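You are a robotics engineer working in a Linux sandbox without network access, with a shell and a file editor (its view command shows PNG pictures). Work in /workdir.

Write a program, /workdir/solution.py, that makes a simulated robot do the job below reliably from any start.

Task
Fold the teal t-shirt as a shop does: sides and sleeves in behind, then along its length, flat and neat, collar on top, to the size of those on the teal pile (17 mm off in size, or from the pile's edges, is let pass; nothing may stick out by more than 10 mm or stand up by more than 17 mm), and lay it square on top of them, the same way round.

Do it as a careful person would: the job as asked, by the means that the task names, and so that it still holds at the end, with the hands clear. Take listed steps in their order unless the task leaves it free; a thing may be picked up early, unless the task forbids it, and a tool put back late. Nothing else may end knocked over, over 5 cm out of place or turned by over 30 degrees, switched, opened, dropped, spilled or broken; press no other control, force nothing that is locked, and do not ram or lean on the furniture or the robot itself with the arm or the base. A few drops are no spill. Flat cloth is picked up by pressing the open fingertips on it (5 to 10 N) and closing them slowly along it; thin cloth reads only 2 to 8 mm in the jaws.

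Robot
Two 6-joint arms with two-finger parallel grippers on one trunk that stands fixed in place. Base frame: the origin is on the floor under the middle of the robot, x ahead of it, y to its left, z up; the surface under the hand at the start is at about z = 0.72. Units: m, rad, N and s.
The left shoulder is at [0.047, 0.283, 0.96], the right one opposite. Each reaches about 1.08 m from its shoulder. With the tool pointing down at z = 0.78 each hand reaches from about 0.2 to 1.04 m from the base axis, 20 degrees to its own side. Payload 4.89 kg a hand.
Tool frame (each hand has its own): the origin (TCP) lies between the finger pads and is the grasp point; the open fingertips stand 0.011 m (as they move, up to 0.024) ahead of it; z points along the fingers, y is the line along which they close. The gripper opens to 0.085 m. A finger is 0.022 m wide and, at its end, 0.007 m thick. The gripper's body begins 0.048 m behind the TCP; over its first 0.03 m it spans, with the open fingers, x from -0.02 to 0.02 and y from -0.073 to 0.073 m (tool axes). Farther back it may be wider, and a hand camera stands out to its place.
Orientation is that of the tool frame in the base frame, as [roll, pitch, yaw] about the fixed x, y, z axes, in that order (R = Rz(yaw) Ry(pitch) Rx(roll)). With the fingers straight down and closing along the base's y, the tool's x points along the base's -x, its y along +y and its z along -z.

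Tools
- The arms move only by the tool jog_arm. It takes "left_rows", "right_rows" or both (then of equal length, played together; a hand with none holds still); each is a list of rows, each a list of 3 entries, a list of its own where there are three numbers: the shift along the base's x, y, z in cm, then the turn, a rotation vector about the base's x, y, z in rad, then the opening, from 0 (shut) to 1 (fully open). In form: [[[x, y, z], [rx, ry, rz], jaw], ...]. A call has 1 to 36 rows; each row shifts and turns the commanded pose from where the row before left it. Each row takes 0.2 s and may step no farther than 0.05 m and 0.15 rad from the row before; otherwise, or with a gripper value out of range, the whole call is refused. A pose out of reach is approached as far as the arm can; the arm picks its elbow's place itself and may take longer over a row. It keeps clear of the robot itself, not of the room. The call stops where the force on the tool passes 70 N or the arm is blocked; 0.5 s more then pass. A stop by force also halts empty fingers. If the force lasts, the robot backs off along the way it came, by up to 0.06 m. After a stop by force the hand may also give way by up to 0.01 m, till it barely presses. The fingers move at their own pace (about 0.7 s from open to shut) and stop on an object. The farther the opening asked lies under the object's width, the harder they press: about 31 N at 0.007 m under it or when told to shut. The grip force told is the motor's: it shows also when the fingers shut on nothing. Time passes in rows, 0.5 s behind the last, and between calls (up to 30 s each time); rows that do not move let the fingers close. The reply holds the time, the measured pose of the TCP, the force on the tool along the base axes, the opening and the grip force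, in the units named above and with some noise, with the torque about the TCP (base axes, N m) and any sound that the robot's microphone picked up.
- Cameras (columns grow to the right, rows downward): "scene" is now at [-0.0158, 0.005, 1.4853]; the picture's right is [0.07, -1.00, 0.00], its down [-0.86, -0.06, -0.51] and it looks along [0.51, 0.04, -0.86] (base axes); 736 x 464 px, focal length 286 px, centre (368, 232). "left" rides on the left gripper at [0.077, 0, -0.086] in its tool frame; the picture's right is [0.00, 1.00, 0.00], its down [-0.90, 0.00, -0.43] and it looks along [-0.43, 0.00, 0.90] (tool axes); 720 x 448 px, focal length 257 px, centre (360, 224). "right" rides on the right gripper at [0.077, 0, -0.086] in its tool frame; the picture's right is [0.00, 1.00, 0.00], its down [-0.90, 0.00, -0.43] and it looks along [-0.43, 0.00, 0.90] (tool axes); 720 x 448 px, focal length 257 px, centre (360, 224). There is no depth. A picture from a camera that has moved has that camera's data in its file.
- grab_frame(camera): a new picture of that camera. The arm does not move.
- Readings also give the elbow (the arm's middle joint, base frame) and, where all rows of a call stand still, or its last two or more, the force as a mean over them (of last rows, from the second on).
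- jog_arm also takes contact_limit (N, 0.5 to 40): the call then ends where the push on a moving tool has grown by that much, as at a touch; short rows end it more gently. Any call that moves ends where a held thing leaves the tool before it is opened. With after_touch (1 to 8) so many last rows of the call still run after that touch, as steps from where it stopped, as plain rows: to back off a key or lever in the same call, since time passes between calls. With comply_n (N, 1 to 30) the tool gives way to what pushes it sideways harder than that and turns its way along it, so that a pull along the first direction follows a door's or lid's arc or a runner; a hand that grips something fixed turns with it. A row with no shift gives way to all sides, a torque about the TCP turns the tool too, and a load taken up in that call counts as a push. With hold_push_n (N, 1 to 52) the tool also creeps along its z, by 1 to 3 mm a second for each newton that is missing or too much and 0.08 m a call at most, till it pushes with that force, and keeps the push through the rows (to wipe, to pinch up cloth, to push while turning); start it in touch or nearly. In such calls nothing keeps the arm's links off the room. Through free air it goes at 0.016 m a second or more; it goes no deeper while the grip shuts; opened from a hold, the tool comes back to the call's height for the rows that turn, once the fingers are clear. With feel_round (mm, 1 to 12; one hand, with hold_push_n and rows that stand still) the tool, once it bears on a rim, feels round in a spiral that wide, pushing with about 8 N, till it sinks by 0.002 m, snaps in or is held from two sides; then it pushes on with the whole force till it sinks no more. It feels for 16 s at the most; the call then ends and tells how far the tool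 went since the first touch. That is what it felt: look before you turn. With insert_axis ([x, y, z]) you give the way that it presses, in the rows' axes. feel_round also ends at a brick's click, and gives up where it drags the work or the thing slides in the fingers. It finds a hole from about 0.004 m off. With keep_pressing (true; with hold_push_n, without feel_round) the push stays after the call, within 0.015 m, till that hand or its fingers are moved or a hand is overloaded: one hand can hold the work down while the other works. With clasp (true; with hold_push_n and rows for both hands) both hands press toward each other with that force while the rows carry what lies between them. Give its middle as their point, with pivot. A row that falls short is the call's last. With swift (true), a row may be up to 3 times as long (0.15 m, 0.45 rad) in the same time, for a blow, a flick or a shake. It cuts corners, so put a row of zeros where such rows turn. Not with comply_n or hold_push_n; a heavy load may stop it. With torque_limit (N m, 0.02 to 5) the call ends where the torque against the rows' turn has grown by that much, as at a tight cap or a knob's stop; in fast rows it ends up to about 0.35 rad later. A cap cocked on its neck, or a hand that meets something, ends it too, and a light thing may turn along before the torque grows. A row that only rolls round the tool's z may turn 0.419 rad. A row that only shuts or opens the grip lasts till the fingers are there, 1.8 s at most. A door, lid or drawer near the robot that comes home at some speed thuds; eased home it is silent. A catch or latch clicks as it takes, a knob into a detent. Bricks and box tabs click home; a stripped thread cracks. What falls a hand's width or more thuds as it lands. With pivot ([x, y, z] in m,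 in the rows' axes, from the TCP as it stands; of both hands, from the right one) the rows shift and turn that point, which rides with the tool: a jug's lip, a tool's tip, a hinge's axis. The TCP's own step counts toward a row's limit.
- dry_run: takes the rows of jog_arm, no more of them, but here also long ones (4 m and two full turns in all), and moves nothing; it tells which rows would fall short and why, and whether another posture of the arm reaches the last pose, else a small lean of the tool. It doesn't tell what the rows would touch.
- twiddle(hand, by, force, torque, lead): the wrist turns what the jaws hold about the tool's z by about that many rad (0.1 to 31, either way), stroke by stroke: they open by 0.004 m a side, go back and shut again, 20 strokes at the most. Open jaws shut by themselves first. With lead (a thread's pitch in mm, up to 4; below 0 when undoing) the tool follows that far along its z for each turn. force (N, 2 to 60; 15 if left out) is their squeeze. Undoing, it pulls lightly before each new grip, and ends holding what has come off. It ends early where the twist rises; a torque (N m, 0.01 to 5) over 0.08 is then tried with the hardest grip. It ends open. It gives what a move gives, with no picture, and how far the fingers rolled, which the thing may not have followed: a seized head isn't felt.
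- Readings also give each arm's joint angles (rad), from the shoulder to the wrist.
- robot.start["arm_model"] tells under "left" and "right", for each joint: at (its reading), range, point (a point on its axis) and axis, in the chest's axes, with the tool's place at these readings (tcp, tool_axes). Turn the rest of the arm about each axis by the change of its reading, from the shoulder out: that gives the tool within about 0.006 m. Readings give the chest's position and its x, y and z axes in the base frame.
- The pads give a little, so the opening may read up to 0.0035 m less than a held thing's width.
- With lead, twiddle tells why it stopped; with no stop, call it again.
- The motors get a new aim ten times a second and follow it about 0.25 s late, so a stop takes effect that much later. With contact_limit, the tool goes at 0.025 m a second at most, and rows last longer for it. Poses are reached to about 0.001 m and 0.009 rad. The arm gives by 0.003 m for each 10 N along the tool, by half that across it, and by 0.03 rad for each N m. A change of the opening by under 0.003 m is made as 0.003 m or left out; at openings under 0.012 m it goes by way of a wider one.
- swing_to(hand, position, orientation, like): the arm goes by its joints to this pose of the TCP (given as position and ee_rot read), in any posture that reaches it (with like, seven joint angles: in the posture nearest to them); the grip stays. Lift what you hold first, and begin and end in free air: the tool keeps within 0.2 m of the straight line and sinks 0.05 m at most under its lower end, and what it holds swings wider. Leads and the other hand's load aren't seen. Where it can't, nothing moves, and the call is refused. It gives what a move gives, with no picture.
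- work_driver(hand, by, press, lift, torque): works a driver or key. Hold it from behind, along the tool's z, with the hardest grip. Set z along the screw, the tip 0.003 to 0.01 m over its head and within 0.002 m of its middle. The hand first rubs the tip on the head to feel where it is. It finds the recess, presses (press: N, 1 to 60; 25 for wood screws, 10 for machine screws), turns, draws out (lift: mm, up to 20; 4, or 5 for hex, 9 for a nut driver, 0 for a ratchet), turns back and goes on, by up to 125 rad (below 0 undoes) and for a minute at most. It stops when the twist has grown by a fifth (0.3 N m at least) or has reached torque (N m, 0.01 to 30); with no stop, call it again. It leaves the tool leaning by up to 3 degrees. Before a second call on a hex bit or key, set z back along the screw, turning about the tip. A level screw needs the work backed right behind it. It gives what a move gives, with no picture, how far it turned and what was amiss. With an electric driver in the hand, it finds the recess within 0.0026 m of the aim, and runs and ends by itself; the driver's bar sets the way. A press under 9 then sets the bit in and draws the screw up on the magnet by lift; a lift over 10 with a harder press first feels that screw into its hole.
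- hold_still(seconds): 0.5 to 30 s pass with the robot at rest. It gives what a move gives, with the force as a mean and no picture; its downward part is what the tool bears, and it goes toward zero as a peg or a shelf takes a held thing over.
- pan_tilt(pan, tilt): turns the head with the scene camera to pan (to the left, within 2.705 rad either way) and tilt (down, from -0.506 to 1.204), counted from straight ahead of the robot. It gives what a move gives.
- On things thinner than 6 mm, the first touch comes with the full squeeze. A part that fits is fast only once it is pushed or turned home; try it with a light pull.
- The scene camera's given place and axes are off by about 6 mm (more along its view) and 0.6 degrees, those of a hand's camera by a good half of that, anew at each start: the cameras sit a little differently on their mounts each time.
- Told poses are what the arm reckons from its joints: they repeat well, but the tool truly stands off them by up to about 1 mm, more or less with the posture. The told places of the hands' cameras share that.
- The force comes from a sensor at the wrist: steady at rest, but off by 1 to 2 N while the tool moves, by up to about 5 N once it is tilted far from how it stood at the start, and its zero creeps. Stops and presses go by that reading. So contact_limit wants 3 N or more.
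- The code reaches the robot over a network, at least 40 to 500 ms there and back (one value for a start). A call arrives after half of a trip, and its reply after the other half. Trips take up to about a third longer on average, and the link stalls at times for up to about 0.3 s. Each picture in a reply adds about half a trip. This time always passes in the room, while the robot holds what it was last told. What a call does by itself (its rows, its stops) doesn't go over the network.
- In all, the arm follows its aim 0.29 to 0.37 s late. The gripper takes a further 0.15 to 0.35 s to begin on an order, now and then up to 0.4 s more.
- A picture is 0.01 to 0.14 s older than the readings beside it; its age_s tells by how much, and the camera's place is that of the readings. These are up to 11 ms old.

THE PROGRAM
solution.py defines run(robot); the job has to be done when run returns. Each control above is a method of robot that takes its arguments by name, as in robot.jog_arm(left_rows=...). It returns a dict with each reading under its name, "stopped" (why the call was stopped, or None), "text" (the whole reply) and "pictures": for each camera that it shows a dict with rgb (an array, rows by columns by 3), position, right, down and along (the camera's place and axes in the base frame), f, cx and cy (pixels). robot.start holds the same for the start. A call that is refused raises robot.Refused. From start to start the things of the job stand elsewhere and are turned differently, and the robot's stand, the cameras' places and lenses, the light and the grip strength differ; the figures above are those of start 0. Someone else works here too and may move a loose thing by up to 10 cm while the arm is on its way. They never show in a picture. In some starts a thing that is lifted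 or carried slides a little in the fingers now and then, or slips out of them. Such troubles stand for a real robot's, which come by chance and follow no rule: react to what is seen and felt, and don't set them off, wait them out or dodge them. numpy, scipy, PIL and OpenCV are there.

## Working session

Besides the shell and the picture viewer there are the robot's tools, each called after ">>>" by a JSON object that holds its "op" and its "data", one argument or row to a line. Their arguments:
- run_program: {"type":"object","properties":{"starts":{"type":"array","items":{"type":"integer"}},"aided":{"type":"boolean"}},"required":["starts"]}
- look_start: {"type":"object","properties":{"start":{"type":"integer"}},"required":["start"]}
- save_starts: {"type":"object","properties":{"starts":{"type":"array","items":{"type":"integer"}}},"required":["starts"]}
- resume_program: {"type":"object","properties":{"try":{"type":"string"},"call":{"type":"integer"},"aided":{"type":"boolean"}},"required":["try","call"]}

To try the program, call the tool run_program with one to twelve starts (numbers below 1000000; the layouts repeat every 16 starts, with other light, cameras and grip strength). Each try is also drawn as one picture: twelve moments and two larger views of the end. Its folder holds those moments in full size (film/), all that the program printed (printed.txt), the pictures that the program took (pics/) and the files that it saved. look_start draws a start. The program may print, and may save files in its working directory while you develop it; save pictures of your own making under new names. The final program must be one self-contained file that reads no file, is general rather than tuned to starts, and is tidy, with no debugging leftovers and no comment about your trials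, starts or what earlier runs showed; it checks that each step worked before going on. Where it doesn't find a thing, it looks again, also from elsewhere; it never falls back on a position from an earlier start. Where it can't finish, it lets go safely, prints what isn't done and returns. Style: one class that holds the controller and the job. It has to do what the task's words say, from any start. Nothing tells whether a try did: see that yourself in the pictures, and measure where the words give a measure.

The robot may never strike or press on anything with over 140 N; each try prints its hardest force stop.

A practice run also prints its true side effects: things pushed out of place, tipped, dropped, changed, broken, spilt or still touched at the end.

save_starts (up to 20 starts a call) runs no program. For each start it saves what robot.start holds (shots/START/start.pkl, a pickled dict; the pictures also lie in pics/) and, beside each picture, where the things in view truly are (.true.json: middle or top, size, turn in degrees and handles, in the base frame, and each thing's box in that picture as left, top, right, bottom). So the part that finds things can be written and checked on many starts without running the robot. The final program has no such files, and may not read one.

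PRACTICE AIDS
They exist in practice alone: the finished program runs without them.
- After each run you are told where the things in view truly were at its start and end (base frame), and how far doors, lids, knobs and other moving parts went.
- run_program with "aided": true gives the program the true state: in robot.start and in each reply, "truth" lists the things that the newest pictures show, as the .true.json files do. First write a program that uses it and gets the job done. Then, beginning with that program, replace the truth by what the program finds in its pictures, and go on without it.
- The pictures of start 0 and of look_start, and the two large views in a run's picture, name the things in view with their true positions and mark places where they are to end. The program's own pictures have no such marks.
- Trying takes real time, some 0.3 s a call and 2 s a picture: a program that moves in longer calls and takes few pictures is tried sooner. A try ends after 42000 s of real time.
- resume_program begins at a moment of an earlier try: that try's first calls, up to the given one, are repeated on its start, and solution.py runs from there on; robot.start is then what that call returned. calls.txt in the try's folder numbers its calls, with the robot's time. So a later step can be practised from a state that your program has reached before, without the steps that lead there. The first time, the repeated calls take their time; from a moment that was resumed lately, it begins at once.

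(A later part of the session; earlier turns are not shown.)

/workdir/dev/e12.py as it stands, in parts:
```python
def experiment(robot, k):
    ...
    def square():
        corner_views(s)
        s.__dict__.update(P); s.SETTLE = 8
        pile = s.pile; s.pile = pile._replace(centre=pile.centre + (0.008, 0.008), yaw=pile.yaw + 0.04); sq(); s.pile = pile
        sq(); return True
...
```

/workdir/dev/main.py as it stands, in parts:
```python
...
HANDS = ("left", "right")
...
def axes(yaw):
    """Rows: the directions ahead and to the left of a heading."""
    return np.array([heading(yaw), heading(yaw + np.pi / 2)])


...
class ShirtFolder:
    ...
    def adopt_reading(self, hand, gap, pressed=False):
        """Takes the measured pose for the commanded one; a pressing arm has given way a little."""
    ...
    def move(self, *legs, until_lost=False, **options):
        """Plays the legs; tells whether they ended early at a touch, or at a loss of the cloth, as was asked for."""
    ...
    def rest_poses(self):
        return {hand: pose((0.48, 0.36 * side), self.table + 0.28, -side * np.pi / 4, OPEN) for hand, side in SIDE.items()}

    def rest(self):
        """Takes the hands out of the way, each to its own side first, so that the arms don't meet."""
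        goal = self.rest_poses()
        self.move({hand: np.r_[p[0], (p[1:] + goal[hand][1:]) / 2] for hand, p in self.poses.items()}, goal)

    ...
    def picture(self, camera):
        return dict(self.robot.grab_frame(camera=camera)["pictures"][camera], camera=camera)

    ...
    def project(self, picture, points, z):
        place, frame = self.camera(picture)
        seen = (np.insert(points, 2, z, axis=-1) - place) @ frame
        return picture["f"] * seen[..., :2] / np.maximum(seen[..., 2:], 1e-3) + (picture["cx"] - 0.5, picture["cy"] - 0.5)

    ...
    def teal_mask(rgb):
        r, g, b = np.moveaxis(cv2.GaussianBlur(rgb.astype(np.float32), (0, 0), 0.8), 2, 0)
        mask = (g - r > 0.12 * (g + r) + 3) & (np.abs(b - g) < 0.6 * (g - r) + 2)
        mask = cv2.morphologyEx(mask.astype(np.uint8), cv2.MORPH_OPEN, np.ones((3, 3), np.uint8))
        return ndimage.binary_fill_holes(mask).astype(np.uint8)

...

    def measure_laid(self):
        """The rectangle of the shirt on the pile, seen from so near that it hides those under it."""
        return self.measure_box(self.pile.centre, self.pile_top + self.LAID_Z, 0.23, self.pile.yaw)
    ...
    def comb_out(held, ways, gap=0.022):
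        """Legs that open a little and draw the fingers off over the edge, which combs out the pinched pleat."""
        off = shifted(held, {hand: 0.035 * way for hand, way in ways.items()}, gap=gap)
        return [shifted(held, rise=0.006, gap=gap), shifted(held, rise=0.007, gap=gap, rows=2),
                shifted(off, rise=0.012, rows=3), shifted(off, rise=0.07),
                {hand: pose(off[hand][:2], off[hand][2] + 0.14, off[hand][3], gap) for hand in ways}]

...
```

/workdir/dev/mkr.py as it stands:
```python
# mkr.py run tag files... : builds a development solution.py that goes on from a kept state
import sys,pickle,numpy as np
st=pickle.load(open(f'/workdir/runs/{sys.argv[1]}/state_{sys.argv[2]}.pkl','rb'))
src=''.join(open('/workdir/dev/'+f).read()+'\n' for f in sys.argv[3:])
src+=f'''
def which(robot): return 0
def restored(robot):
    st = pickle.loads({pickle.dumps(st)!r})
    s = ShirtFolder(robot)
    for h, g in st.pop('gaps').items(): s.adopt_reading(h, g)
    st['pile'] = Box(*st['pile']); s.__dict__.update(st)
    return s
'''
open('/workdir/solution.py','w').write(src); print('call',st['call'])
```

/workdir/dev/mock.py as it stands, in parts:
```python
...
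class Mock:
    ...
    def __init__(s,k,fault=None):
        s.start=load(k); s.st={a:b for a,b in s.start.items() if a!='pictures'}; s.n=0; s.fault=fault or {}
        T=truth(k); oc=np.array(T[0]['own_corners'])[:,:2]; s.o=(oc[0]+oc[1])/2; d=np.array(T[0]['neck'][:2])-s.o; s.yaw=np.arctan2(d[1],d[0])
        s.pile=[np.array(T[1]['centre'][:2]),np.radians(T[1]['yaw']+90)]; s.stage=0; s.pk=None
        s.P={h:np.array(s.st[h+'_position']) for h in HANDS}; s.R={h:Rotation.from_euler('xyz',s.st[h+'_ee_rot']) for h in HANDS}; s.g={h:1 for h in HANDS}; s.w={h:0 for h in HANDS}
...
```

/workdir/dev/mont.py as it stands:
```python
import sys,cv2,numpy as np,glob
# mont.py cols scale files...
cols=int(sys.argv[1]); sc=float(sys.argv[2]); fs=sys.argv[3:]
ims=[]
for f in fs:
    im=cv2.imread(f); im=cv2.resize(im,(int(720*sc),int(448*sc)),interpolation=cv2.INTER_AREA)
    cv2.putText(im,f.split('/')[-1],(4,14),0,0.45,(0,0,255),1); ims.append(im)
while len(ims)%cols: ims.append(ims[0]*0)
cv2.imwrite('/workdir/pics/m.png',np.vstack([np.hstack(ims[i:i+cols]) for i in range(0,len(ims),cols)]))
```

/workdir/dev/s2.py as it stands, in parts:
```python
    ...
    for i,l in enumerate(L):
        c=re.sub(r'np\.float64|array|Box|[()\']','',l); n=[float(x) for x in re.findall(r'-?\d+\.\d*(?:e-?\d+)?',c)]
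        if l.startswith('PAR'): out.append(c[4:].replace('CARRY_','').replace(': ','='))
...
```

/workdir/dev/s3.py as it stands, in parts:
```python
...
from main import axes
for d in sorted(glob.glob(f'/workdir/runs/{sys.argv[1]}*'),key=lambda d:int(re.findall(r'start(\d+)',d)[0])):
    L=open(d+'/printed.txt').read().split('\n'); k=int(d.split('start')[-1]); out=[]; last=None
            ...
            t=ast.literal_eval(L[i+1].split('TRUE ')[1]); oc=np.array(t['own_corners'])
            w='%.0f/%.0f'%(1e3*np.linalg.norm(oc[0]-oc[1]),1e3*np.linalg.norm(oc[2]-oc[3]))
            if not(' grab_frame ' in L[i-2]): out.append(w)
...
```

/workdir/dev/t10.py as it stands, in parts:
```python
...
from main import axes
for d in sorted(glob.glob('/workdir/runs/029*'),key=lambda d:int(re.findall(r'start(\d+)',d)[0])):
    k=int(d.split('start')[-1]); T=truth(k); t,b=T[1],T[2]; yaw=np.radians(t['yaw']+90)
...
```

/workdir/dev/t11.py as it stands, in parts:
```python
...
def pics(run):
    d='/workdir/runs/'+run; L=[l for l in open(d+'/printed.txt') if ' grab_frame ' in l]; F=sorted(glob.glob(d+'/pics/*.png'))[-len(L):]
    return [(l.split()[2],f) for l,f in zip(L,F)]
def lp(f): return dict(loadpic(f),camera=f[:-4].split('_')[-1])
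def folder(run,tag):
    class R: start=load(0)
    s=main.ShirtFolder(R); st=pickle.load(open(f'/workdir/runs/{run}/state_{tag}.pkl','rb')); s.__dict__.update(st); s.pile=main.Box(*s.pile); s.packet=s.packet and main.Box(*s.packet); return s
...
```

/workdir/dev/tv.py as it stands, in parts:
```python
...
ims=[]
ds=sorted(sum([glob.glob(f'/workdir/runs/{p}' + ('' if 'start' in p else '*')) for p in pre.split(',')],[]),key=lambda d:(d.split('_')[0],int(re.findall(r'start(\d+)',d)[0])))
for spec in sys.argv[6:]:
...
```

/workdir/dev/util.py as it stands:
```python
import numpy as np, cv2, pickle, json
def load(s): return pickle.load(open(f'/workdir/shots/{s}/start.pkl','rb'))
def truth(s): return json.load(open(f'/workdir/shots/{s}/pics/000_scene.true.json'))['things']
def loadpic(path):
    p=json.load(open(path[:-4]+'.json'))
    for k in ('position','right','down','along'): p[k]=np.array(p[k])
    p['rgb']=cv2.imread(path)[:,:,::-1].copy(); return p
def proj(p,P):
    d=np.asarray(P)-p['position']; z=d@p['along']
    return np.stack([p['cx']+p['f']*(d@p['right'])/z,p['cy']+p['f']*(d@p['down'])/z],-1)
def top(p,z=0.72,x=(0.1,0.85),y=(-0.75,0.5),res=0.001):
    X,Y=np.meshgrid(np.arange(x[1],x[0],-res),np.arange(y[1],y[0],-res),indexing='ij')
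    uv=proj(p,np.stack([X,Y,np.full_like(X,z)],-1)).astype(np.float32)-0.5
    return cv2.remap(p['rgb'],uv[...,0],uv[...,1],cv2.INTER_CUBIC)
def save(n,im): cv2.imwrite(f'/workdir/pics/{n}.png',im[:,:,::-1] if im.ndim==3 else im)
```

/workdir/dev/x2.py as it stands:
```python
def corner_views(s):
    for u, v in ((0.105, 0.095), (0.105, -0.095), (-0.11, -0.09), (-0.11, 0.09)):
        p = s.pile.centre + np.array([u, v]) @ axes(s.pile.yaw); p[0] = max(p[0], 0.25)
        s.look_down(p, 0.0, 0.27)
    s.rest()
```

>>> {"op": "run_program", "data": {
  "starts": [0,1,2,3,6,7,8,9,10,11,13,15],
  "aided": true
}}

```text
start 0: the program ran to its end; ended at 228 s after 116 calls; force stops 0; side effects: none; picture: runs/031_start0/film.png
truly, at the start (base frame, m): teal t-shirt middle [0.498, -0.064, 0.722], its own corners (two of the hem, then the upper outer ends) [[0.261, -0.223, 0.722], [0.273, 0.11, 0.722], [0.622, 0.184, 0.723], [0.604, -0.32, 0.723]], the middle of its top edge [0.701, -0.071, 0.722], 100% lying open; folded teal t-shirt middle [0.375, -0.444, 0.751], turned -118.0 degrees; folded teal t-shirt middle [0.368, -0.446, 0.73], turned -121.0 degrees
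truly, at the end (base frame, m): teal t-shirt middle [0.37, -0.435, 0.773], its own corners (two of the hem, then the upper outer ends) [[0.473, -0.436, 0.765], [0.43, -0.511, 0.765], [0.432, -0.409, 0.779], [0.388, -0.496, 0.781]], the middle of its top edge [0.476, -0.49, 0.763], 29% lying open; folded teal t-shirt middle [0.375, -0.444, 0.751], turned -118.0 degrees; folded teal t-shirt middle [0.368, -0.446, 0.73], turned -121.0 degrees

start 1: the program ran to its end; ended at 273 s after 140 calls; force stops 0; side effects: none; picture: runs/031_start1/film.png
truly, at the start (base frame, m): teal t-shirt middle [0.454, 0.044, 0.722], its own corners (two of the hem, then the upper outer ends) [[0.225, -0.126, 0.722], [0.22, 0.206, 0.722], [0.564, 0.298, 0.723], [0.573, -0.206, 0.723]], the middle of its top edge [0.657, 0.048, 0.722], 100% lying open; folded teal t-shirt middle [0.43, -0.378, 0.751], turned -118.0 degrees; folded teal t-shirt middle [0.423, -0.38, 0.73], turned -120.0 degrees
truly, at the end (base frame, m): teal t-shirt middle [0.426, -0.374, 0.774], its own corners (two of the hem, then the upper outer ends) [[0.532, -0.379, 0.772], [0.491, -0.451, 0.766], [0.489, -0.35, 0.78], [0.449, -0.442, 0.777]], the middle of its top edge [0.53, -0.424, 0.763], 27% lying open; folded teal t-shirt middle [0.43, -0.378, 0.751], turned -118.0 degrees; folded teal t-shirt middle [0.423, -0.38, 0.73], turned -120.0 degrees

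start 2: the program ran to its end; ended at 284 s after 138 calls; force stops 0; side effects: none; picture: runs/031_start2/film.png
truly, at the start (base frame, m): teal t-shirt middle [0.482, 0.011, 0.722], its own corners (two of the hem, then the upper outer ends) [[0.275, -0.186, 0.722], [0.23, 0.144, 0.722], [0.562, 0.276, 0.723], [0.63, -0.224, 0.723]], the middle of its top edge [0.683, 0.038, 0.722], 100% lying open; folded teal t-shirt middle [0.337, -0.272, 0.751], turned -88.0 degrees; folded teal t-shirt middle [0.336, -0.28, 0.73], turned -91.0 degrees
truly, at the end (base frame, m): teal t-shirt middle [0.331, -0.269, 0.773], its own corners (two of the hem, then the upper outer ends) [[0.425, -0.24, 0.771], [0.421, -0.309, 0.765], [0.376, -0.22, 0.78], [0.378, -0.31, 0.78]], the middle of its top edge [0.451, -0.263, 0.762], 29% lying open; folded teal t-shirt middle [0.337, -0.272, 0.751], turned -88.0 degrees; folded teal t-shirt middle [0.336, -0.28, 0.73], turned -91.0 degrees

start 3: the program ran to its end; ended at 233 s after 118 calls; force stops 0; side effects: none; picture: runs/031_start3/film.png
truly, at the start (base frame, m): teal t-shirt middle [0.504, 0.003, 0.722], its own corners (two of the hem, then the upper outer ends) [[0.255, -0.136, 0.722], [0.293, 0.195, 0.722], [0.647, 0.241, 0.723], [0.589, -0.261, 0.723]], the middle of its top edge [0.706, -0.02, 0.722], 100% lying open; folded teal t-shirt middle [0.527, -0.438, 0.751], turned -114.0 degrees; folded teal t-shirt middle [0.521, -0.44, 0.73], turned -117.0 degrees
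truly, at the end (base frame, m): teal t-shirt middle [0.522, -0.435, 0.773], its own corners (two of the hem, then the upper outer ends) [[0.624, -0.445, 0.768], [0.598, -0.527, 0.766], [0.584, -0.415, 0.785], [0.543, -0.493, 0.774]], the middle of its top edge [0.625, -0.475, 0.763], 28% lying open; folded teal t-shirt middle [0.527, -0.438, 0.751], turned -114.0 degrees; folded teal t-shirt middle [0.521, -0.44, 0.73], turned -117.0 degrees

start 6: the program ran to its end; ended at 307 s after 142 calls; force stops 0; side effects: none; picture: runs/031_start6/film.png
truly, at the start (base frame, m): teal t-shirt middle [0.472, 0.02, 0.722], its own corners (two of the hem, then the upper outer ends) [[0.217, -0.107, 0.722], [0.27, 0.222, 0.722], [0.626, 0.25, 0.723], [0.545, -0.248, 0.723]], the middle of its top edge [0.672, -0.013, 0.722], 100% lying open; folded teal t-shirt middle [0.394, -0.455, 0.751], turned -86.0 degrees; folded teal t-shirt middle [0.396, -0.461, 0.73], turned -88.0 degrees
truly, at the end (base frame, m): teal t-shirt middle [0.391, -0.455, 0.775], its own corners (two of the hem, then the upper outer ends) [[0.489, -0.389, 0.767], [0.486, -0.491, 0.766], [0.382, -0.556, 0.771], [0.441, -0.483, 0.782]], the middle of its top edge [0.508, -0.462, 0.763], 27% lying open; folded teal t-shirt middle [0.394, -0.455, 0.751], turned -86.0 degrees; folded teal t-shirt middle [0.396, -0.461, 0.73], turned -88.0 degrees

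start 7: the program ran to its end; ended at 270 s after 122 calls; force stops 0; side effects: none; picture: runs/031_start7/film.png
truly, at the start (base frame, m): teal t-shirt middle [0.477, 0.01, 0.722], its own corners (two of the hem, then the upper outer ends) [[0.238, -0.146, 0.722], [0.254, 0.187, 0.722], [0.604, 0.256, 0.723], [0.58, -0.248, 0.723]], the middle of its top edge [0.68, 0.0, 0.722], 100% lying open; folded teal t-shirt middle [0.462, -0.446, 0.751], turned -97.0 degrees; folded teal t-shirt middle [0.46, -0.46, 0.73], turned -99.0 degrees
truly, at the end (base frame, m): teal t-shirt middle [0.455, -0.443, 0.773], its own corners (two of the hem, then the upper outer ends) [[0.555, -0.408, 0.771], [0.544, -0.516, 0.768], [0.512, -0.415, 0.774], [0.507, -0.478, 0.767]], the middle of its top edge [0.57, -0.461, 0.763], 30% lying open; folded teal t-shirt middle [0.462, -0.446, 0.751], turned -97.0 degrees; folded teal t-shirt middle [0.46, -0.46, 0.73], turned -99.0 degrees

start 8: the program ran to its end; ended at 274 s after 144 calls; force stops 0; side effects: none; picture: runs/031_start8/film.png
truly, at the start (base frame, m): teal t-shirt middle [0.483, 0.018, 0.722], its own corners (two of the hem, then the upper outer ends) [[0.225, -0.104, 0.722], [0.286, 0.224, 0.722], [0.642, 0.245, 0.723], [0.55, -0.251, 0.723]], the middle of its top edge [0.682, -0.019, 0.722], 100% lying open; folded teal t-shirt middle [0.419, -0.368, 0.751], turned -95.0 degrees; folded teal t-shirt middle [0.417, -0.381, 0.73], turned -98.0 degrees
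truly, at the end (base frame, m): teal t-shirt middle [0.412, -0.365, 0.773], its own corners (two of the hem, then the upper outer ends) [[0.514, -0.325, 0.77], [0.511, -0.425, 0.77], [0.466, -0.324, 0.783], [0.456, -0.419, 0.772]], the middle of its top edge [0.524, -0.364, 0.763], 28% lying open; folded teal t-shirt middle [0.419, -0.368, 0.751], turned -95.0 degrees; folded teal t-shirt middle [0.417, -0.381, 0.73], turned -98.0 degrees

start 9: the program ran to its end; ended at 312 s after 160 calls; force stops 0; side effects: none; picture: runs/031_start9/film.png
truly, at the start (base frame, m): teal t-shirt middle [0.434, -0.13, 0.722], its own corners (two of the hem, then the upper outer ends) [[0.24, -0.339, 0.722], [0.174, -0.012, 0.722], [0.497, 0.14, 0.723], [0.596, -0.354, 0.723]], the middle of its top edge [0.633, -0.09, 0.722], 100% lying open; folded teal t-shirt middle [0.36, -0.528, 0.751], turned -62.0 degrees; folded teal t-shirt middle [0.363, -0.539, 0.73], turned -65.0 degrees
truly, at the end (base frame, m): teal t-shirt middle [0.349, -0.532, 0.773], its own corners (two of the hem, then the upper outer ends) [[0.415, -0.458, 0.773], [0.463, -0.521, 0.766], [0.364, -0.466, 0.78], [0.407, -0.558, 0.771]], the middle of its top edge [0.449, -0.478, 0.763], 28% lying open; folded teal t-shirt middle [0.36, -0.528, 0.751], turned -62.0 degrees; folded teal t-shirt middle [0.363, -0.539, 0.73], turned -65.0 degrees

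start 10: the program ran to its end; ended at 278 s after 140 calls; force stops 0; side effects: none; picture: runs/031_start10/film.png
truly, at the start (base frame, m): teal t-shirt middle [0.502, -0.118, 0.722], its own corners (two of the hem, then the upper outer ends) [[0.235, -0.218, 0.722], [0.322, 0.104, 0.722], [0.679, 0.096, 0.723], [0.547, -0.391, 0.723]], the middle of its top edge [0.698, -0.171, 0.722], 100% lying open; folded teal t-shirt middle [0.427, -0.501, 0.751], turned -97.0 degrees; folded teal t-shirt middle [0.425, -0.516, 0.73], turned -100.0 degrees
truly, at the end (base frame, m): teal t-shirt middle [0.423, -0.502, 0.773], its own corners (two of the hem, then the upper outer ends) [[0.527, -0.483, 0.767], [0.518, -0.561, 0.766], [0.479, -0.461, 0.778], [0.457, -0.557, 0.771]], the middle of its top edge [0.537, -0.51, 0.763], 28% lying open; folded teal t-shirt middle [0.427, -0.501, 0.751], turned -97.0 degrees; folded teal t-shirt middle [0.425, -0.516, 0.73], turned -100.0 degrees

start 11: the program ran to its end; ended at 250 s after 120 calls; force stops 0; side effects: none; picture: runs/031_start11/film.png
truly, at the start (base frame, m): teal t-shirt middle [0.514, 0.096, 0.722], its own corners (two of the hem, then the upper outer ends) [[0.287, -0.077, 0.722], [0.278, 0.256, 0.722], [0.622, 0.351, 0.723], [0.636, -0.153, 0.723]], the middle of its top edge [0.717, 0.102, 0.722], 100% lying open; folded teal t-shirt middle [0.469, -0.328, 0.751], turned -92.0 degrees; folded teal t-shirt middle [0.467, -0.338, 0.73], turned -94.0 degrees
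truly, at the end (base frame, m): teal t-shirt middle [0.461, -0.325, 0.773], its own corners (two of the hem, then the upper outer ends) [[0.553, -0.291, 0.772], [0.557, -0.36, 0.768], [0.511, -0.274, 0.782], [0.506, -0.369, 0.775]], the middle of its top edge [0.578, -0.324, 0.763], 29% lying open; folded teal t-shirt middle [0.469, -0.328, 0.751], turned -92.0 degrees; folded teal t-shirt middle [0.467, -0.338, 0.73], turned -94.0 degrees

start 13: the program ran to its end; ended at 276 s after 139 calls; force stops 0; side effects: none; picture: runs/031_start13/film.png
truly, at the start (base frame, m): teal t-shirt middle [0.436, 0.13, 0.722], its own corners (two of the hem, then the upper outer ends) [[0.215, -0.05, 0.722], [0.195, 0.283, 0.722], [0.536, 0.389, 0.723], [0.566, -0.115, 0.723]], the middle of its top edge [0.639, 0.142, 0.722], 100% lying open; folded teal t-shirt middle [0.404, -0.307, 0.751], turned -111.0 degrees; folded teal t-shirt middle [0.399, -0.311, 0.73], turned -114.0 degrees
truly, at the end (base frame, m): teal t-shirt middle [0.392, -0.299, 0.773], its own corners (two of the hem, then the upper outer ends) [[0.485, -0.29, 0.765], [0.468, -0.368, 0.772], [0.448, -0.265, 0.784], [0.423, -0.363, 0.775]], the middle of its top edge [0.501, -0.348, 0.763], 29% lying open; folded teal t-shirt middle [0.404, -0.307, 0.751], turned -111.0 degrees; folded teal t-shirt middle [0.399, -0.311, 0.73], turned -114.0 degrees

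start 15: the program ran to its end; ended at 314 s after 144 calls; force stops 0; side effects: none; picture: runs/031_start15/film.png
truly, at the start (base frame, m): teal t-shirt middle [0.446, -0.1, 0.722], its own corners (two of the hem, then the upper outer ends) [[0.171, -0.177, 0.722], [0.286, 0.136, 0.722], [0.64, 0.097, 0.723], [0.466, -0.376, 0.723]], the middle of its top edge [0.636, -0.17, 0.722], 100% lying open; folded teal t-shirt middle [0.466, -0.547, 0.751], turned -113.0 degrees; folded teal t-shirt middle [0.46, -0.549, 0.73], turned -116.0 degrees
truly, at the end (base frame, m): teal t-shirt middle [0.46, -0.543, 0.773], its own corners (two of the hem, then the upper outer ends) [[0.569, -0.534, 0.766], [0.533, -0.62, 0.766], [0.514, -0.516, 0.781], [0.49, -0.601, 0.777]], the middle of its top edge [0.566, -0.586, 0.763], 28% lying open; folded teal t-shirt middle [0.466, -0.547, 0.751], turned -113.0 degrees; folded teal t-shirt middle [0.46, -0.549, 0.73], turned -116.0 degrees
```

```bash
cd /workdir/dev; cat > tv2.py <<'E'
# tv2.py runprefix cols res [first] : the laid shirt from straight above each corner, with the true pile (red) and 10 mm round it (yellow)
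from t11 import *
pre,cols,res=sys.argv[1],int(sys.argv[2]),float(sys.argv[3]); hx,hy=0.14,0.12; ims=[]
for d in sorted(sum([glob.glob(f'/workdir/runs/{p}'+('' if 'start' in p else '*')) for p in pre.split(',')],[]),key=lambda d:(d.split('_')[0],int(re.findall(r'start(\d+)',d)[0]))):
    run=d.split('/')[-1]; m=[f for w,f in pics(run) if 'corner_views' in w]
    if not m: continue
    m=[lp(f) for f in (m[:4] if len(sys.argv)>4 else m[-4:])]; s=folder(run,'survey')
    shape=(int(round(2*hx/res)),int(round(2*hy/res)))
    t=truth(int(re.findall(r'start(\d+)',d)[0])%16)[1]; yaw=np.radians(t['yaw']+90)
    U,V=np.meshgrid(hx-res*np.arange(shape[0]),hy-res*np.arange(shape[1]),indexing='ij'); P=np.stack([U,V],-1)@main.axes(yaw)+t['centre'][:2]
    im=np.zeros(shape+(3,),np.uint8)
    for p,(a,b) in zip(m,((1,1),(1,-1),(-1,-1),(-1,1))):
        uv=s.project(p,P,0.778).astype(np.float32); q=(a*U>=0)&(b*V>=0); im[q]=cv2.remap(p['rgb'],uv[...,0],uv[...,1],cv2.INTER_CUBIC)[q]
    k=main.ShirtFolder.teal_mask(im)>0
    ext=lambda s:'%.0f/%.0f'%(V[k&s].max()*1e3,-V[k&s].min()*1e3)
    print(run,'far %.0f near %.0f'%(U[k].max()*1e3,-U[k].min()*1e3),'sides far',ext(U>0.03),'mid',ext(abs(U)<0.02),'near',ext(U<-0.06))
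    g=np.median(im[k][:,1]); im=np.clip(im*(150/max(g,60)),0,255).astype(np.uint8)
    for e,c in ((0,(255,0,0)),(0.01,(255,255,0))): cv2.rectangle(im,(round((hy-0.0945-e)/res),round((hx-0.1145-e)/res)),(round((hy+0.0945+e)/res),round((hx+0.1145+e)/res)),c,1)
    cv2.putText(im,run.replace('_start',' '),(3,12),0,0.45,(0,0,0),1); ims.append(im)
while len(ims)%cols: ims.append(ims[0]*0)
save('t',np.vstack([np.hstack(ims[i:i+cols]) for i in range(0,len(ims),cols)]))
E
cat > s4.py <<'E'
# the truth after the lay and after each nudge, in the pile's frame
from t11 import *
import ast
for d in sorted(glob.glob(f'/workdir/runs/{sys.argv[1]}*'),key=lambda d:int(re.findall(r'start(\d+)',d)[0])):
    L=open(d+'/printed.txt').read().split('\n'); k=int(d.split('start')[-1]); out=[L[0][4:].replace("'",'')]
    p=truth(k%16)[1]; yaw=np.radians(p['yaw']+90); f=lambda x:((np.array(x)[...,:2]-p['centre'][:2])@main.axes(yaw).T*1e3)
    for i,l in enumerate(L):
        if ' grab_frame ' in l and 'measure_laid' in l:
            t=ast.literal_eval(L[i+1].split('TRUE ')[1]); n=[float(x) for x in re.findall(r'-?\d+\.\d*',L[i+3].replace('np.float64',''))]
            out.append('c%.0f,%.0f n%.0f,%.0f hem%.0f,%.0f z%.0f m(%.0f,%.0f,%.1f)'%(*f(t['centre']),*f(t['neck']),*f(t['own_corners'][:2]).mean(0),t['top_z']*1e3,*f(n[:2]),np.degrees(n[2]-yaw)))
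        if 'square_up/push' in l and 'square_up/push' in L[i+1]: out.append('F'+re.findall(r'F\[.*, (.*?)\] g',l)[0])
        if 'Reason' in l: out.append(l.split('Reason')[1][-50:])
    print(k,' | '.join(out))
E
python3 s4.py 031; python3 tv2.py 031 4 0.0008; cp ../pics/t.png ../pics/t2.png; python3 tv2.py 031 4 0.0008 first
```

```text
0 {PUSH: 4} | c-7,-2 n114,-4 hem84,1 z793 m(4,-3,0.5) | F3.3 | c-8,6 n112,10 hem81,11 z793 m(4,6,2.8) | F4.2 | c-9,6 n111,7 hem81,10 z793 m(3,4,2.0)
1 {PUSH: 2.5} | c-5,-1 n110,-2 hem89,3 z795 m(3,-5,0.6) | F1.5 | c-5,3 n111,8 hem90,6 z796 m(4,2,2.1) | F2.1 | c-5,2 n110,6 hem89,6 z796 m(4,1,1.8)
2 {PUSH: 6} | c-7,0 n111,0 hem85,-8 z792 m(2,-2,0.5) | F4.6 | c-5,4 n115,6 hem86,-5 z794 m(3,2,1.6) | F5.5 | c-6,3 n114,5 hem86,-5 z793 m(4,2,1.4)
3 {PUSH: 4, NUDGE_AT: 0.04} | c-6,-1 n105,3 hem96,-10 z791 m(3,-3,-0.1) | F3.2 | c-6,1 n105,6 hem96,-10 z792 m(3,-0,0.1) | F2.8 | c-6,1 n105,6 hem96,-10 z792 m(3,-0,0.1)
6 {PUSH: 6, NUDGE_AT: 0.04} | c-4,-1 n113,-17 hem94,7 z797 m(6,0,0.8) | F4.9 | c-3,0 n115,-15 hem94,8 z799 m(8,1,1.5) | F3.0 | c-3,0 n113,-15 hem94,8 z799 m(7,1,1.5) |  edges lie [13.  4. -3.  5.] mm beyond the pile's.
7 {PUSH: 9} | c-8,-1 n107,-10 hem87,-8 z799 m(1,-3,-1.1) | F8.2 | F-0.9 | c-6,2 n110,-2 hem89,-5 z798 m(2,1,-0.9) | F7.4 | F-0.2 | c-7,2 n109,-2 hem89,-5 z798 m(2,1,-0.7) |  edges lie [ 8. 16.  2. 15.] mm beyond the pile's.
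8 {PUSH: 4, NUDGE_YAW: 0} | c-8,1 n103,10 hem93,1 z793 m(-1,2,1.4) | F3.4 | c-6,3 n104,15 hem93,2 z796 m(0,5,2.2) | F3.7 | c-7,2 n104,13 hem94,1 z795 m(0,3,1.9) |  edges lie [ 5. 12.  3.  3.] mm beyond the pile's.
9 {PUSH: 4, NUDGE_AT: 0.02} | c-12,2 n100,2 hem86,-3 z794 m(-2,1,-0.5) | F2.8 | c-12,2 n101,3 hem88,-3 z794 m(-2,1,-0.4) | F3.3 | c-12,2 n102,2 hem88,-3 z794 m(-2,1,-0.4)
10 {PUSH: 6, NUDGE_YAW: 0} | c-4,-3 n111,-0 hem97,-9 z791 m(4,-3,-0.4) | F4.8 | c-3,-1 n110,4 hem97,-9 z793 m(4,0,0.2) | F4.0 | c-4,-1 n110,4 hem97,-9 z792 m(4,0,0.4)
11 {PUSH: 2.5, NUDGE_YAW: 0, NUDGE_AT: 0.02} | c-9,2 n107,5 hem84,4 z792 m(-3,0,1.5) | F3.0 | c-7,4 n111,10 hem86,7 z792 m(-1,3,2.3) | F2.9 | c-8,3 n109,8 hem86,5 z792 m(-1,2,2.1) |  edges lie [ 8. 10.  3.  2.] mm beyond the pile's.
13 {PUSH: 4, NUDGE_AT: -0.03} | c-16,-2 n101,-10 hem72,-1 z797 m(-5,-4,-0.2) | F3.2 | F-0.3 | c-13,4 n105,-4 hem76,5 z797 m(-3,3,-0.2) | F2.9 | c-14,3 n105,-4 hem76,5 z796 m(-3,2,-0.2)
15 {PUSH: 6, NUDGE_AT: -0.03} | c-7,0 n108,2 hem90,4 z796 m(1,-0,2.4) | F4.0 | c-7,3 n109,5 hem90,6 z796 m(3,3,2.3) | F5.1 | F-0.3 | c-7,1 n107,3 hem90,6 z796 m(2,2,2.0) |  edges lie [ 6. 11.  1. -1.] mm beyond the pile's.
031_start0 far 122 near 118 sides far 101/99 mid 96/94 near 93/90
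031_start1 far 122 near 116 sides far 99/100 mid 90/97 near 81/90
031_start2 far 123 near 114 sides far 98/100 mid 94/96 near 88/91
031_start3 far 121 near 115 sides far 94/102 mid 92/97 near 85/90
031_start6 far 126 near 116 sides far 92/99 mid 87/100 near 86/90
031_start7 far 122 near 115 sides far 107/106 mid 97/97 near 89/90
031_start8 far 118 near 115 sides far 105/96 mid 95/93 near 85/87
031_start9 far 113 near 115 sides far 97/98 mid 93/95 near 87/89
031_start10 far 122 near 116 sides far 98/98 mid 93/94 near 87/88
031_start11 far 120 near 118 sides far 102/97 mid 96/94 near 87/89
031_start13 far 117 near 121 sides far 98/100 mid 94/97 near 89/90
031_start15 far 120 near 116 sides far 98/100 mid 94/96 near 86/92
031_start0 far 125 near 118 sides far 93/99 mid 90/95 near 87/94
031_start1 far 120 near 116 sides far 94/101 mid 86/97 near 82/91
031_start2 far 121 near 114 sides far 96/101 mid 92/97 near 86/94
031_start3 far 121 near 114 sides far 93/102 mid 90/97 near 84/90
031_start6 far 126 near 116 sides far 91/99 mid 87/100 near 86/90
031_start7 far 120 near 114 sides far 103/110 mid 93/103 near 86/91
031_start8 far 116 near 115 sides far 104/97 mid 95/93 near 85/87
031_start9 far 113 near 116 sides far 98/99 mid 94/95 near 87/89
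031_start10 far 122 near 116 sides far 94/99 mid 90/94 near 86/89
031_start11 far 119 near 118 sides far 101/97 mid 94/94 near 87/89
031_start13 far 114 near 122 sides far 92/101 mid 90/98 near 84/94
031_start15 far 121 near 116 sides far 98/99 mid 93/96 near 84/92
```

View /workdir/pics/t.png

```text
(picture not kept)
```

```bash
cd /workdir; for d in runs/031_start*; do echo "${d#*start} $(grep -E '^M (measure_first_fold|measure_box (fold_length|measure_packet))' $d/printed.txt | sed -E 's/np.float64|array|[()]|M measure_box|M measure_first_fold fold_right_side|fold_length|measure_packet//g; s/\[[^]]*,[^]]*\],//' | tr -s ' \n' ' ')"; done; sed -n '/has_room fold_left_side True/,/KEEP strip/p' runs/031_start6/printed.txt | grep -v TRUE | sed -E "s/ real=[0-9]*//; s/fold_(left|right)_side\///" | cut -c1-230 | head -24; cd dev; python3 - <<'E'
from t11 import *
import subprocess
P=pics('031_start6'); g=lambda k:[f for w,f in P if k in w]
subprocess.run(['python3','mont.py','2','0.75']+g('measure_first_fold')[-1:]+g('fold_length/measure_box')[-1:]+g('measure_packet')[:1]+g('measure_packet')[-1:])
E
```

```text
0  [ 0.0002 -0.0009] -0.0481, 0.4531, 0.1764 0.0077, 0.2329, 0.1822 3.083, 0.2321, 0.1814 3.0833, 0.2322, 0.1811 
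1  [-0.0003 0.0012] 0.0188, 0.454, 0.1734 -0.0023, 0.2246, 0.1788 -3.1384, 0.2278, 0.1772 -3.1369, 0.2268, 0.1772 
10  [ 0.0027 -0.0038] -0.2693, 0.45, 0.1745 -0.2686, 0.2247, 0.1808 3.1184, 0.2238, 0.1798 3.1198, 0.2234, 0.1797 
11  [-0.0018 -0.0006] 0.0138, 0.4536, 0.1767 0.0651, 0.2276, 0.1823 -3.1413, 0.2277, 0.1815 -3.1399, 0.2284, 0.1816 
13  [ 0.0032 -0.001 ] 0.0415, 0.4539, 0.1776 0.0396, 0.2289, 0.182 3.0708, 0.2309, 0.1801 3.0713, 0.2307, 0.1801 
15  [ 0.0005 -0.0007] -0.3696, 0.4546, 0.1769 -0.3312, 0.2237, 0.1855 -3.1367, 0.226, 0.1836 -3.1365, 0.2251, 0.1836 
2  [-0.0016 -0. ] 0.132, 0.4545, 0.1778 0.1416, 0.2287, 0.1804 3.0727, 0.229, 0.18 3.0716, 0.2292, 0.1799 
3  [-0.0008 -0.0012] -0.1104, 0.4555, 0.1775 -0.122, 0.2265, 0.1818 -3.1386, 0.2279, 0.1804 -3.1392, 0.228, 0.1803 
6  [-0.0071 -0.0264] -0.2065, 0.4539, 0.1682 -0.2632, 0.2258, 0.1754 -3.0699, 0.2334, 0.1703 -3.0689, 0.2334, 0.1705 
7  [-0.0017 0.0002] -0.0472, 0.453, 0.1737 0.0177, 0.2281, 0.1788 3.1217, 0.2284, 0.1763 3.1199, 0.229, 0.1762 
8  [-0.0044 -0.0001] -0.1656, 0.4516, 0.1727 -0.1462, 0.2235, 0.1763 3.1378, 0.223, 0.1741 3.1384, 0.2222, 0.1738 
9  [-0.0012 -0.0033] 0.1797, 0.4509, 0.1769 0.1996, 0.22, 0.1835 3.1103, 0.2209, 0.1809 3.1094, 0.2207, 0.1811 
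M has_room fold_left_side True
#47 jog_arm fold_side/pinch/come_down t=91.3  | l [0.6063, 0.2374, 0.9149] F[-0.1, 0.1, -0.2] g0.0427 0.1 | r [0.3212, 0.2018, 0.9152] F[0.0, 0.2, 1.0] g0.0423 0.0
#48 grab_frame fold_side/pinch/come_down/has_moved t=None 
#49 grab_frame fold_side/pinch/come_down/has_moved t=None 
M has_moved come_down False
#50 jog_arm fold_side/pinch/come_down t=94.4  | l [0.6061, 0.2374, 0.7449] F[-0.5, -0.1, 0.3] g0.0427 0.0 | r [0.3217, 0.2016, 0.7451] F[0.3, 0.2, 2.4] g0.0423 0.3
#51 jog_arm fold_side/pinch t=97.1  | l [0.614, 0.2193, 0.7459] F[-0.7, 1.8, 6.6] g0.0032 23.0 | r [0.3196, 0.1834, 0.7462] F[0.7, 2.2, 7.6] g0.0056 3.5
M pinch fold_side True
#52 dry_run fold_side/turn_over/falling_short t=None 
#53 jog_arm fold_side/turn_over t=102.2  | l [0.5644, -0.0379, 0.7468] F[1.9, 2.6, -0.8] g0.0028 23.2 | r [0.2988, 0.0659, 0.748] F[-1.6, 0.5, 0.7] g0.0049 2.1
#54 jog_arm fold_side/turn_over t=106.2  | l [0.5518, -0.0532, 0.8933] F[-0.8, -0.6, -0.1] g0.0217 0.0 | r [0.2954, 0.0459, 0.8938] F[-0.1, 0.4, 0.9] g0.022 0.0
#55 jog_arm fold_side/turn_over/rest t=110.7  | l [0.4796, 0.3589, 1.0097] F[-0.9, -0.7, 0.2] g0.0851 0.1 | r [0.4786, -0.3607, 1.0102] F[0.1, 0.7, 0.2] g0.0851 0.1
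M turn_over fold_side True
M fold_left_side <genexpr> True
#56 jog_arm measure_first_fold/spot_shirt/looks_about/rest t=112.0  | l [0.4799, 0.3591, 1.0093] F[-0.6, -0.5, -0.2] g0.0851 0.0 | r [0.4791, -0.361, 1.0103] F[-0.4, 0.8, 0.2] g0.0851 0.1
#57 grab_frame measure_first_fold/spot_shirt/looks_about t=None 
#58 jog_arm measure_first_fold t=115.8  | l [0.4798, 0.3591, 1.0093] F[-0.1, -0.8, 0.0] g0.0851 0.0 | r [0.4856, 0.0201, 1.0901] F[0.9, 0.7, 1.1] g0.0851 0.1
#59 grab_frame measure_first_fold t=None 
#60 jog_arm measure_first_fold/rest t=119.0  | l [0.4799, 0.3604, 1.0101] F[-1.0, -0.6, 0.2] g0.0851 0.0 | r [0.4805, -0.3597, 1.0113] F[0.9, 0.3, 0.4] g0.0851 0.1
M measure_first_fold fold_right_side [-0.0071 -0.0264]
#61 jog_arm fold_side/pinch/come_down t=124.6  | l [0.2696, -0.1018, 0.9143] F[-0.9, 0.3, 0.3] g0.043 0.0 | r [0.5304, -0.2256, 0.9148] F[-0.5, 0.1, 0.5] g0.0448 0.0
#62 grab_frame fold_side/pinch/come_down/has_moved t=None 
#63 grab_frame fold_side/pinch/come_down/has_moved t=None 
M has_moved come_down False
```

View /workdir/pics/m.png

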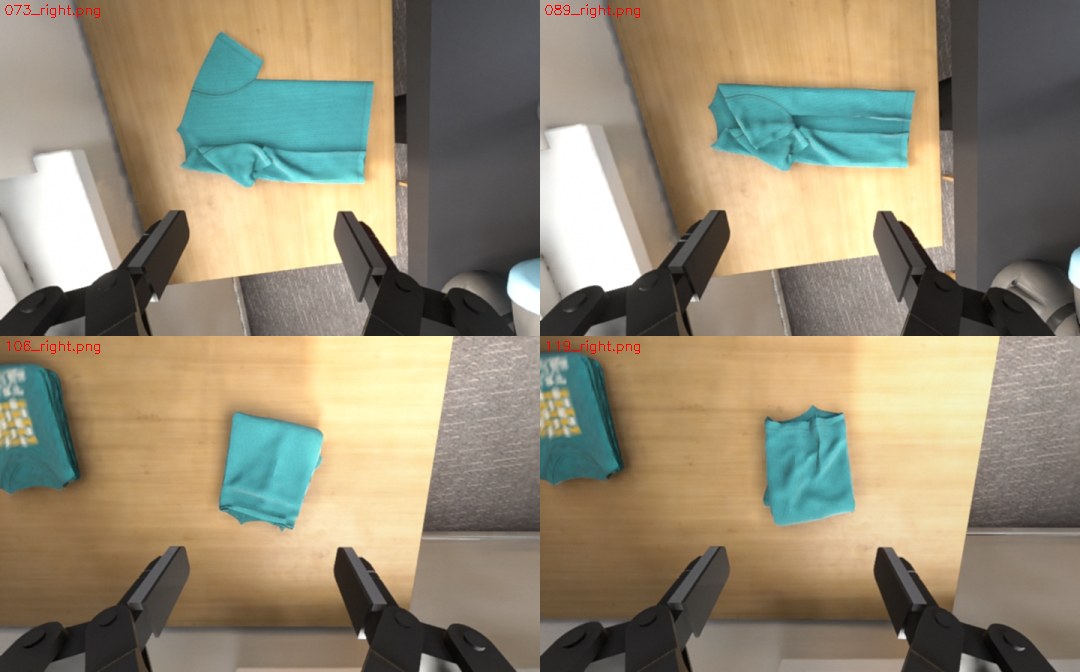

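```bash
cd /workdir; ls runs/031_start6/film; grep -n -A1 -E '^#(57|59) ' runs/031_start6/printed.txt | grep TRUE | cut -c1-420; sed -n '51,57p' runs/031_start6/calls.txt | cut -c1-200; echo; grep -l "left the tool" runs/*/printed.txt | tr '\n' ' '; grep -h "left the tool" runs/*/printed.txt | cut -c1-60; echo; echo first folds:; grep -h -E '^M half' runs/*/printed.txt | wc -l;  grep -h -E '^M half' runs/*/printed.txt | awk '{printf "%.0f ", $NF*1000}'; grep -h -E '^M measure_first_fold' runs/030*/printed.txt | cut -c37- | tr '\n' ' '; echo; grep -h -E 'jog_arm fold_(left|right)_side/fold_side/pinch t' runs/03*/printed.txt | sed -E 's/.*fold_(l|r)[a-z]*_side\/fold.*\| l .* g(0[.0-9]*) ([0-9.]*) \| r .* g(0[.0-9]*) ([0-9.]*)/\1 \2 \4/' | awk '{printf "%s%.1f/%.1f ", $1, $2*1000, $3*1000}'
```

```text
00_0s.png
01_20s.png
02_42s.png
03_61s.png
04_81s.png
05_102s.png
06_128s.png
07_155s.png
08_188s.png
09_225s.png
10_270s.png
11_307s.png
97-   TRUE {'centre': [0.472, -0.017, 0.726], 'corners': [[0.698, 0.017, 0.733], [0.266, 0.125, 0.728], [0.227, -0.105, 0.722], [0.544, -0.251, 0.723]], 'top_z': 0.75, 'own_corners': [[0.227, -0.105, 0.722], [0.259, 0.047, 0.738], [0.549, 0.092, 0.739], [0.555, -0.245, 0.722]], 'lies_open': 0.72, 'neck': [0.681, -0.01, 0.722]}
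100-   TRUE {'centre': [0.472, -0.017, 0.726], 'corners': [[0.698, 0.017, 0.733], [0.266, 0.125, 0.728], [0.227, -0.105, 0.722], [0.544, -0.251, 0.723]], 'top_z': 0.75, 'own_corners': [[0.227, -0.105, 0.722], [0.259, 0.047, 0.738], [0.549, 0.092, 0.739], [0.555, -0.245, 0.722]], 'lies_open': 0.72, 'neck': [0.681, -0.01, 0.722]}
51 97.1 s jog_arm
52 97.3 s dry_run
53 102.2 s jog_arm
54 106.2 s jog_arm
55 110.7 s jog_arm
56 112.0 s jog_arm
57 112.2 s grab_frame

runs/014_start2/printed.txt runs/031_start13/printed.txt runs/031_start15/printed.txt runs/031_start7/printed.txt #76 jog_arm experiment/pat t=167.9 real=1285 stopped in row 
<run_path>.NotDone: a move ended early: stopped in row 4 (ri
#121 jog_arm square/square_up/push t=245.8 real=2397 stopped
#129 jog_arm square/square_up/push t=286.0 real=2653 stopped
#101 jog_arm square/square_up/push t=228.4 real=2454 stopped
#107 jog_arm square/square_up/push t=242.8 real=2634 stopped

first folds:
36
1 2 1 1 1 1 2 1 2 1 1 1 1 1 1 1 1 1 1 2 1 1 1 1 1 1 1 1 1 3 1 1 1 1 1 1  [-0.0005  0.    ]  [-0.0006 -0.0017]  [-0.002  -0.0004]  [-0.0037 -0.0003]  [0.0041 0.0005]  [0.     0.0002]  [ 0.     -0.0004]  [-0.0023 -0.0021]  [-0.0001 -0.0022]  [-0.0001 -0.0003]  [-0.0022  0.0015]  [-0.0011 -0.0022] 
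l3.8/5.1 r5.1/3.2 l4.8/4.8 r4.8/3.2 l3.3/3.5 r3.5/4.0 l3.5/4.0 r4.0/2.7 l4.0/3.6 r4.0/3.2 l2.9/3.6 r3.1/3.6 l5.0/5.0 r3.6/3.3 l3.5/3.5 r3.5/2.8 l4.9/4.9 r3.8/4.6 l2.9/4.0 r4.0/3.2 l5.2/5.6 r5.6/6.0 l2.5/4.0 r3.5/2.5 l3.8/3.5 r5.8/3.2 l2.4/5.2 r3.6/4.8 l2.9/3.5 r3.3/3.5 l3.5/4.0 r6.0/2.7 l4.0/3.6 r3.6/3.2 l3.6/3.1 r3.6/3.1 l5.6/3.6 r3.6/4.0 l2.8/3.5 r3.5/2.8 l3.2/5.6 r3.8/3.8 l5.6/5.6 r4.0/6.0 l2.8/4.1 r5.6/4.1 l3.5/6.5 r4.0/2.7 
```

```bash
cd /workdir; python3 -c "
import cv2
a=cv2.imread('runs/031_start6/film/05_102s.png'); print(a.shape)
h,w=a.shape[:2]; cv2.imwrite('pics/m.png',cv2.resize(a[h//5:h*3//4,w//4:w*3//4],None,fx=2.4,fy=2.4,interpolation=cv2.INTER_CUBIC))"
```

```text
(400, 640, 3)
```

View /workdir/pics/m.png

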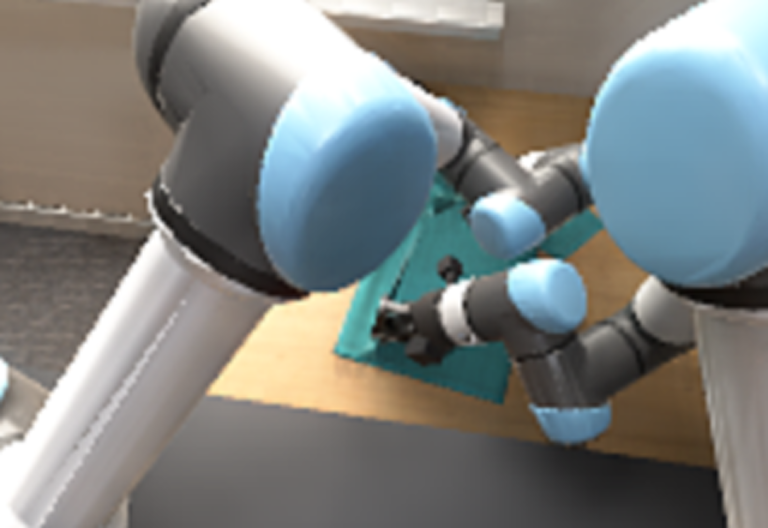

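```bash
cd /workdir/dev; sed -i "s/st\['pile'\] = Box(\*st\['pile'\]);/st['pile'] = Box(*st['pile']); st['packet'] = st['packet'] and Box(*st['packet']);/" mkr.py; cat > r3.py <<'E'
def experiment(robot, k):
    s = restored(robot)
    for h in HANDS: s.adopt_reading(h, 0)
    ways = {h: p[5:] / np.linalg.norm(p[5:]) for h, p in s.poses.items()}
    s.move(*s.comb_out(s.poses, ways))
    s.picture('left'); s.picture('right')
    goal = s.rest_poses()
    s.move({hand: np.r_[p[0], (3 * p[1:] + goal[hand][1:]) / 4] for hand, p in s.poses.items()})
    s.picture('left')
    s.rest(); s.picture('scene')
E
cd ..; python3 dev/mkr.py 031_start6 survey main.py trace.py x2.py r3.py
```

```text
call 46
```

>>> {"op": "resume_program", "data": {
  "try": "031_start6",
  "call": 53,
  "aided": true
}}

```text
start 6: the program ran to its end; ended at 113 s after 7 calls; force stops 0; side effects: none; picture: runs/032_start6/film.png
truly, at the start (base frame, m): teal t-shirt middle [0.472, 0.02, 0.722], its own corners (two of the hem, then the upper outer ends) [[0.217, -0.107, 0.722], [0.27, 0.222, 0.722], [0.626, 0.25, 0.723], [0.545, -0.248, 0.723]], the middle of its top edge [0.672, -0.013, 0.722], 100% lying open; folded teal t-shirt middle [0.394, -0.455, 0.751], turned -86.0 degrees; folded teal t-shirt middle [0.396, -0.461, 0.73], turned -88.0 degrees
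truly, at the end (base frame, m): teal t-shirt middle [0.471, -0.018, 0.726], its own corners (two of the hem, then the upper outer ends) [[0.227, -0.105, 0.722], [0.259, 0.048, 0.738], [0.52, 0.027, 0.759], [0.555, -0.245, 0.722]], the middle of its top edge [0.681, -0.01, 0.722], 71% lying open; folded teal t-shirt middle [0.394, -0.455, 0.751], turned -86.0 degrees; folded teal t-shirt middle [0.396, -0.461, 0.73], turned -88.0 degrees
```

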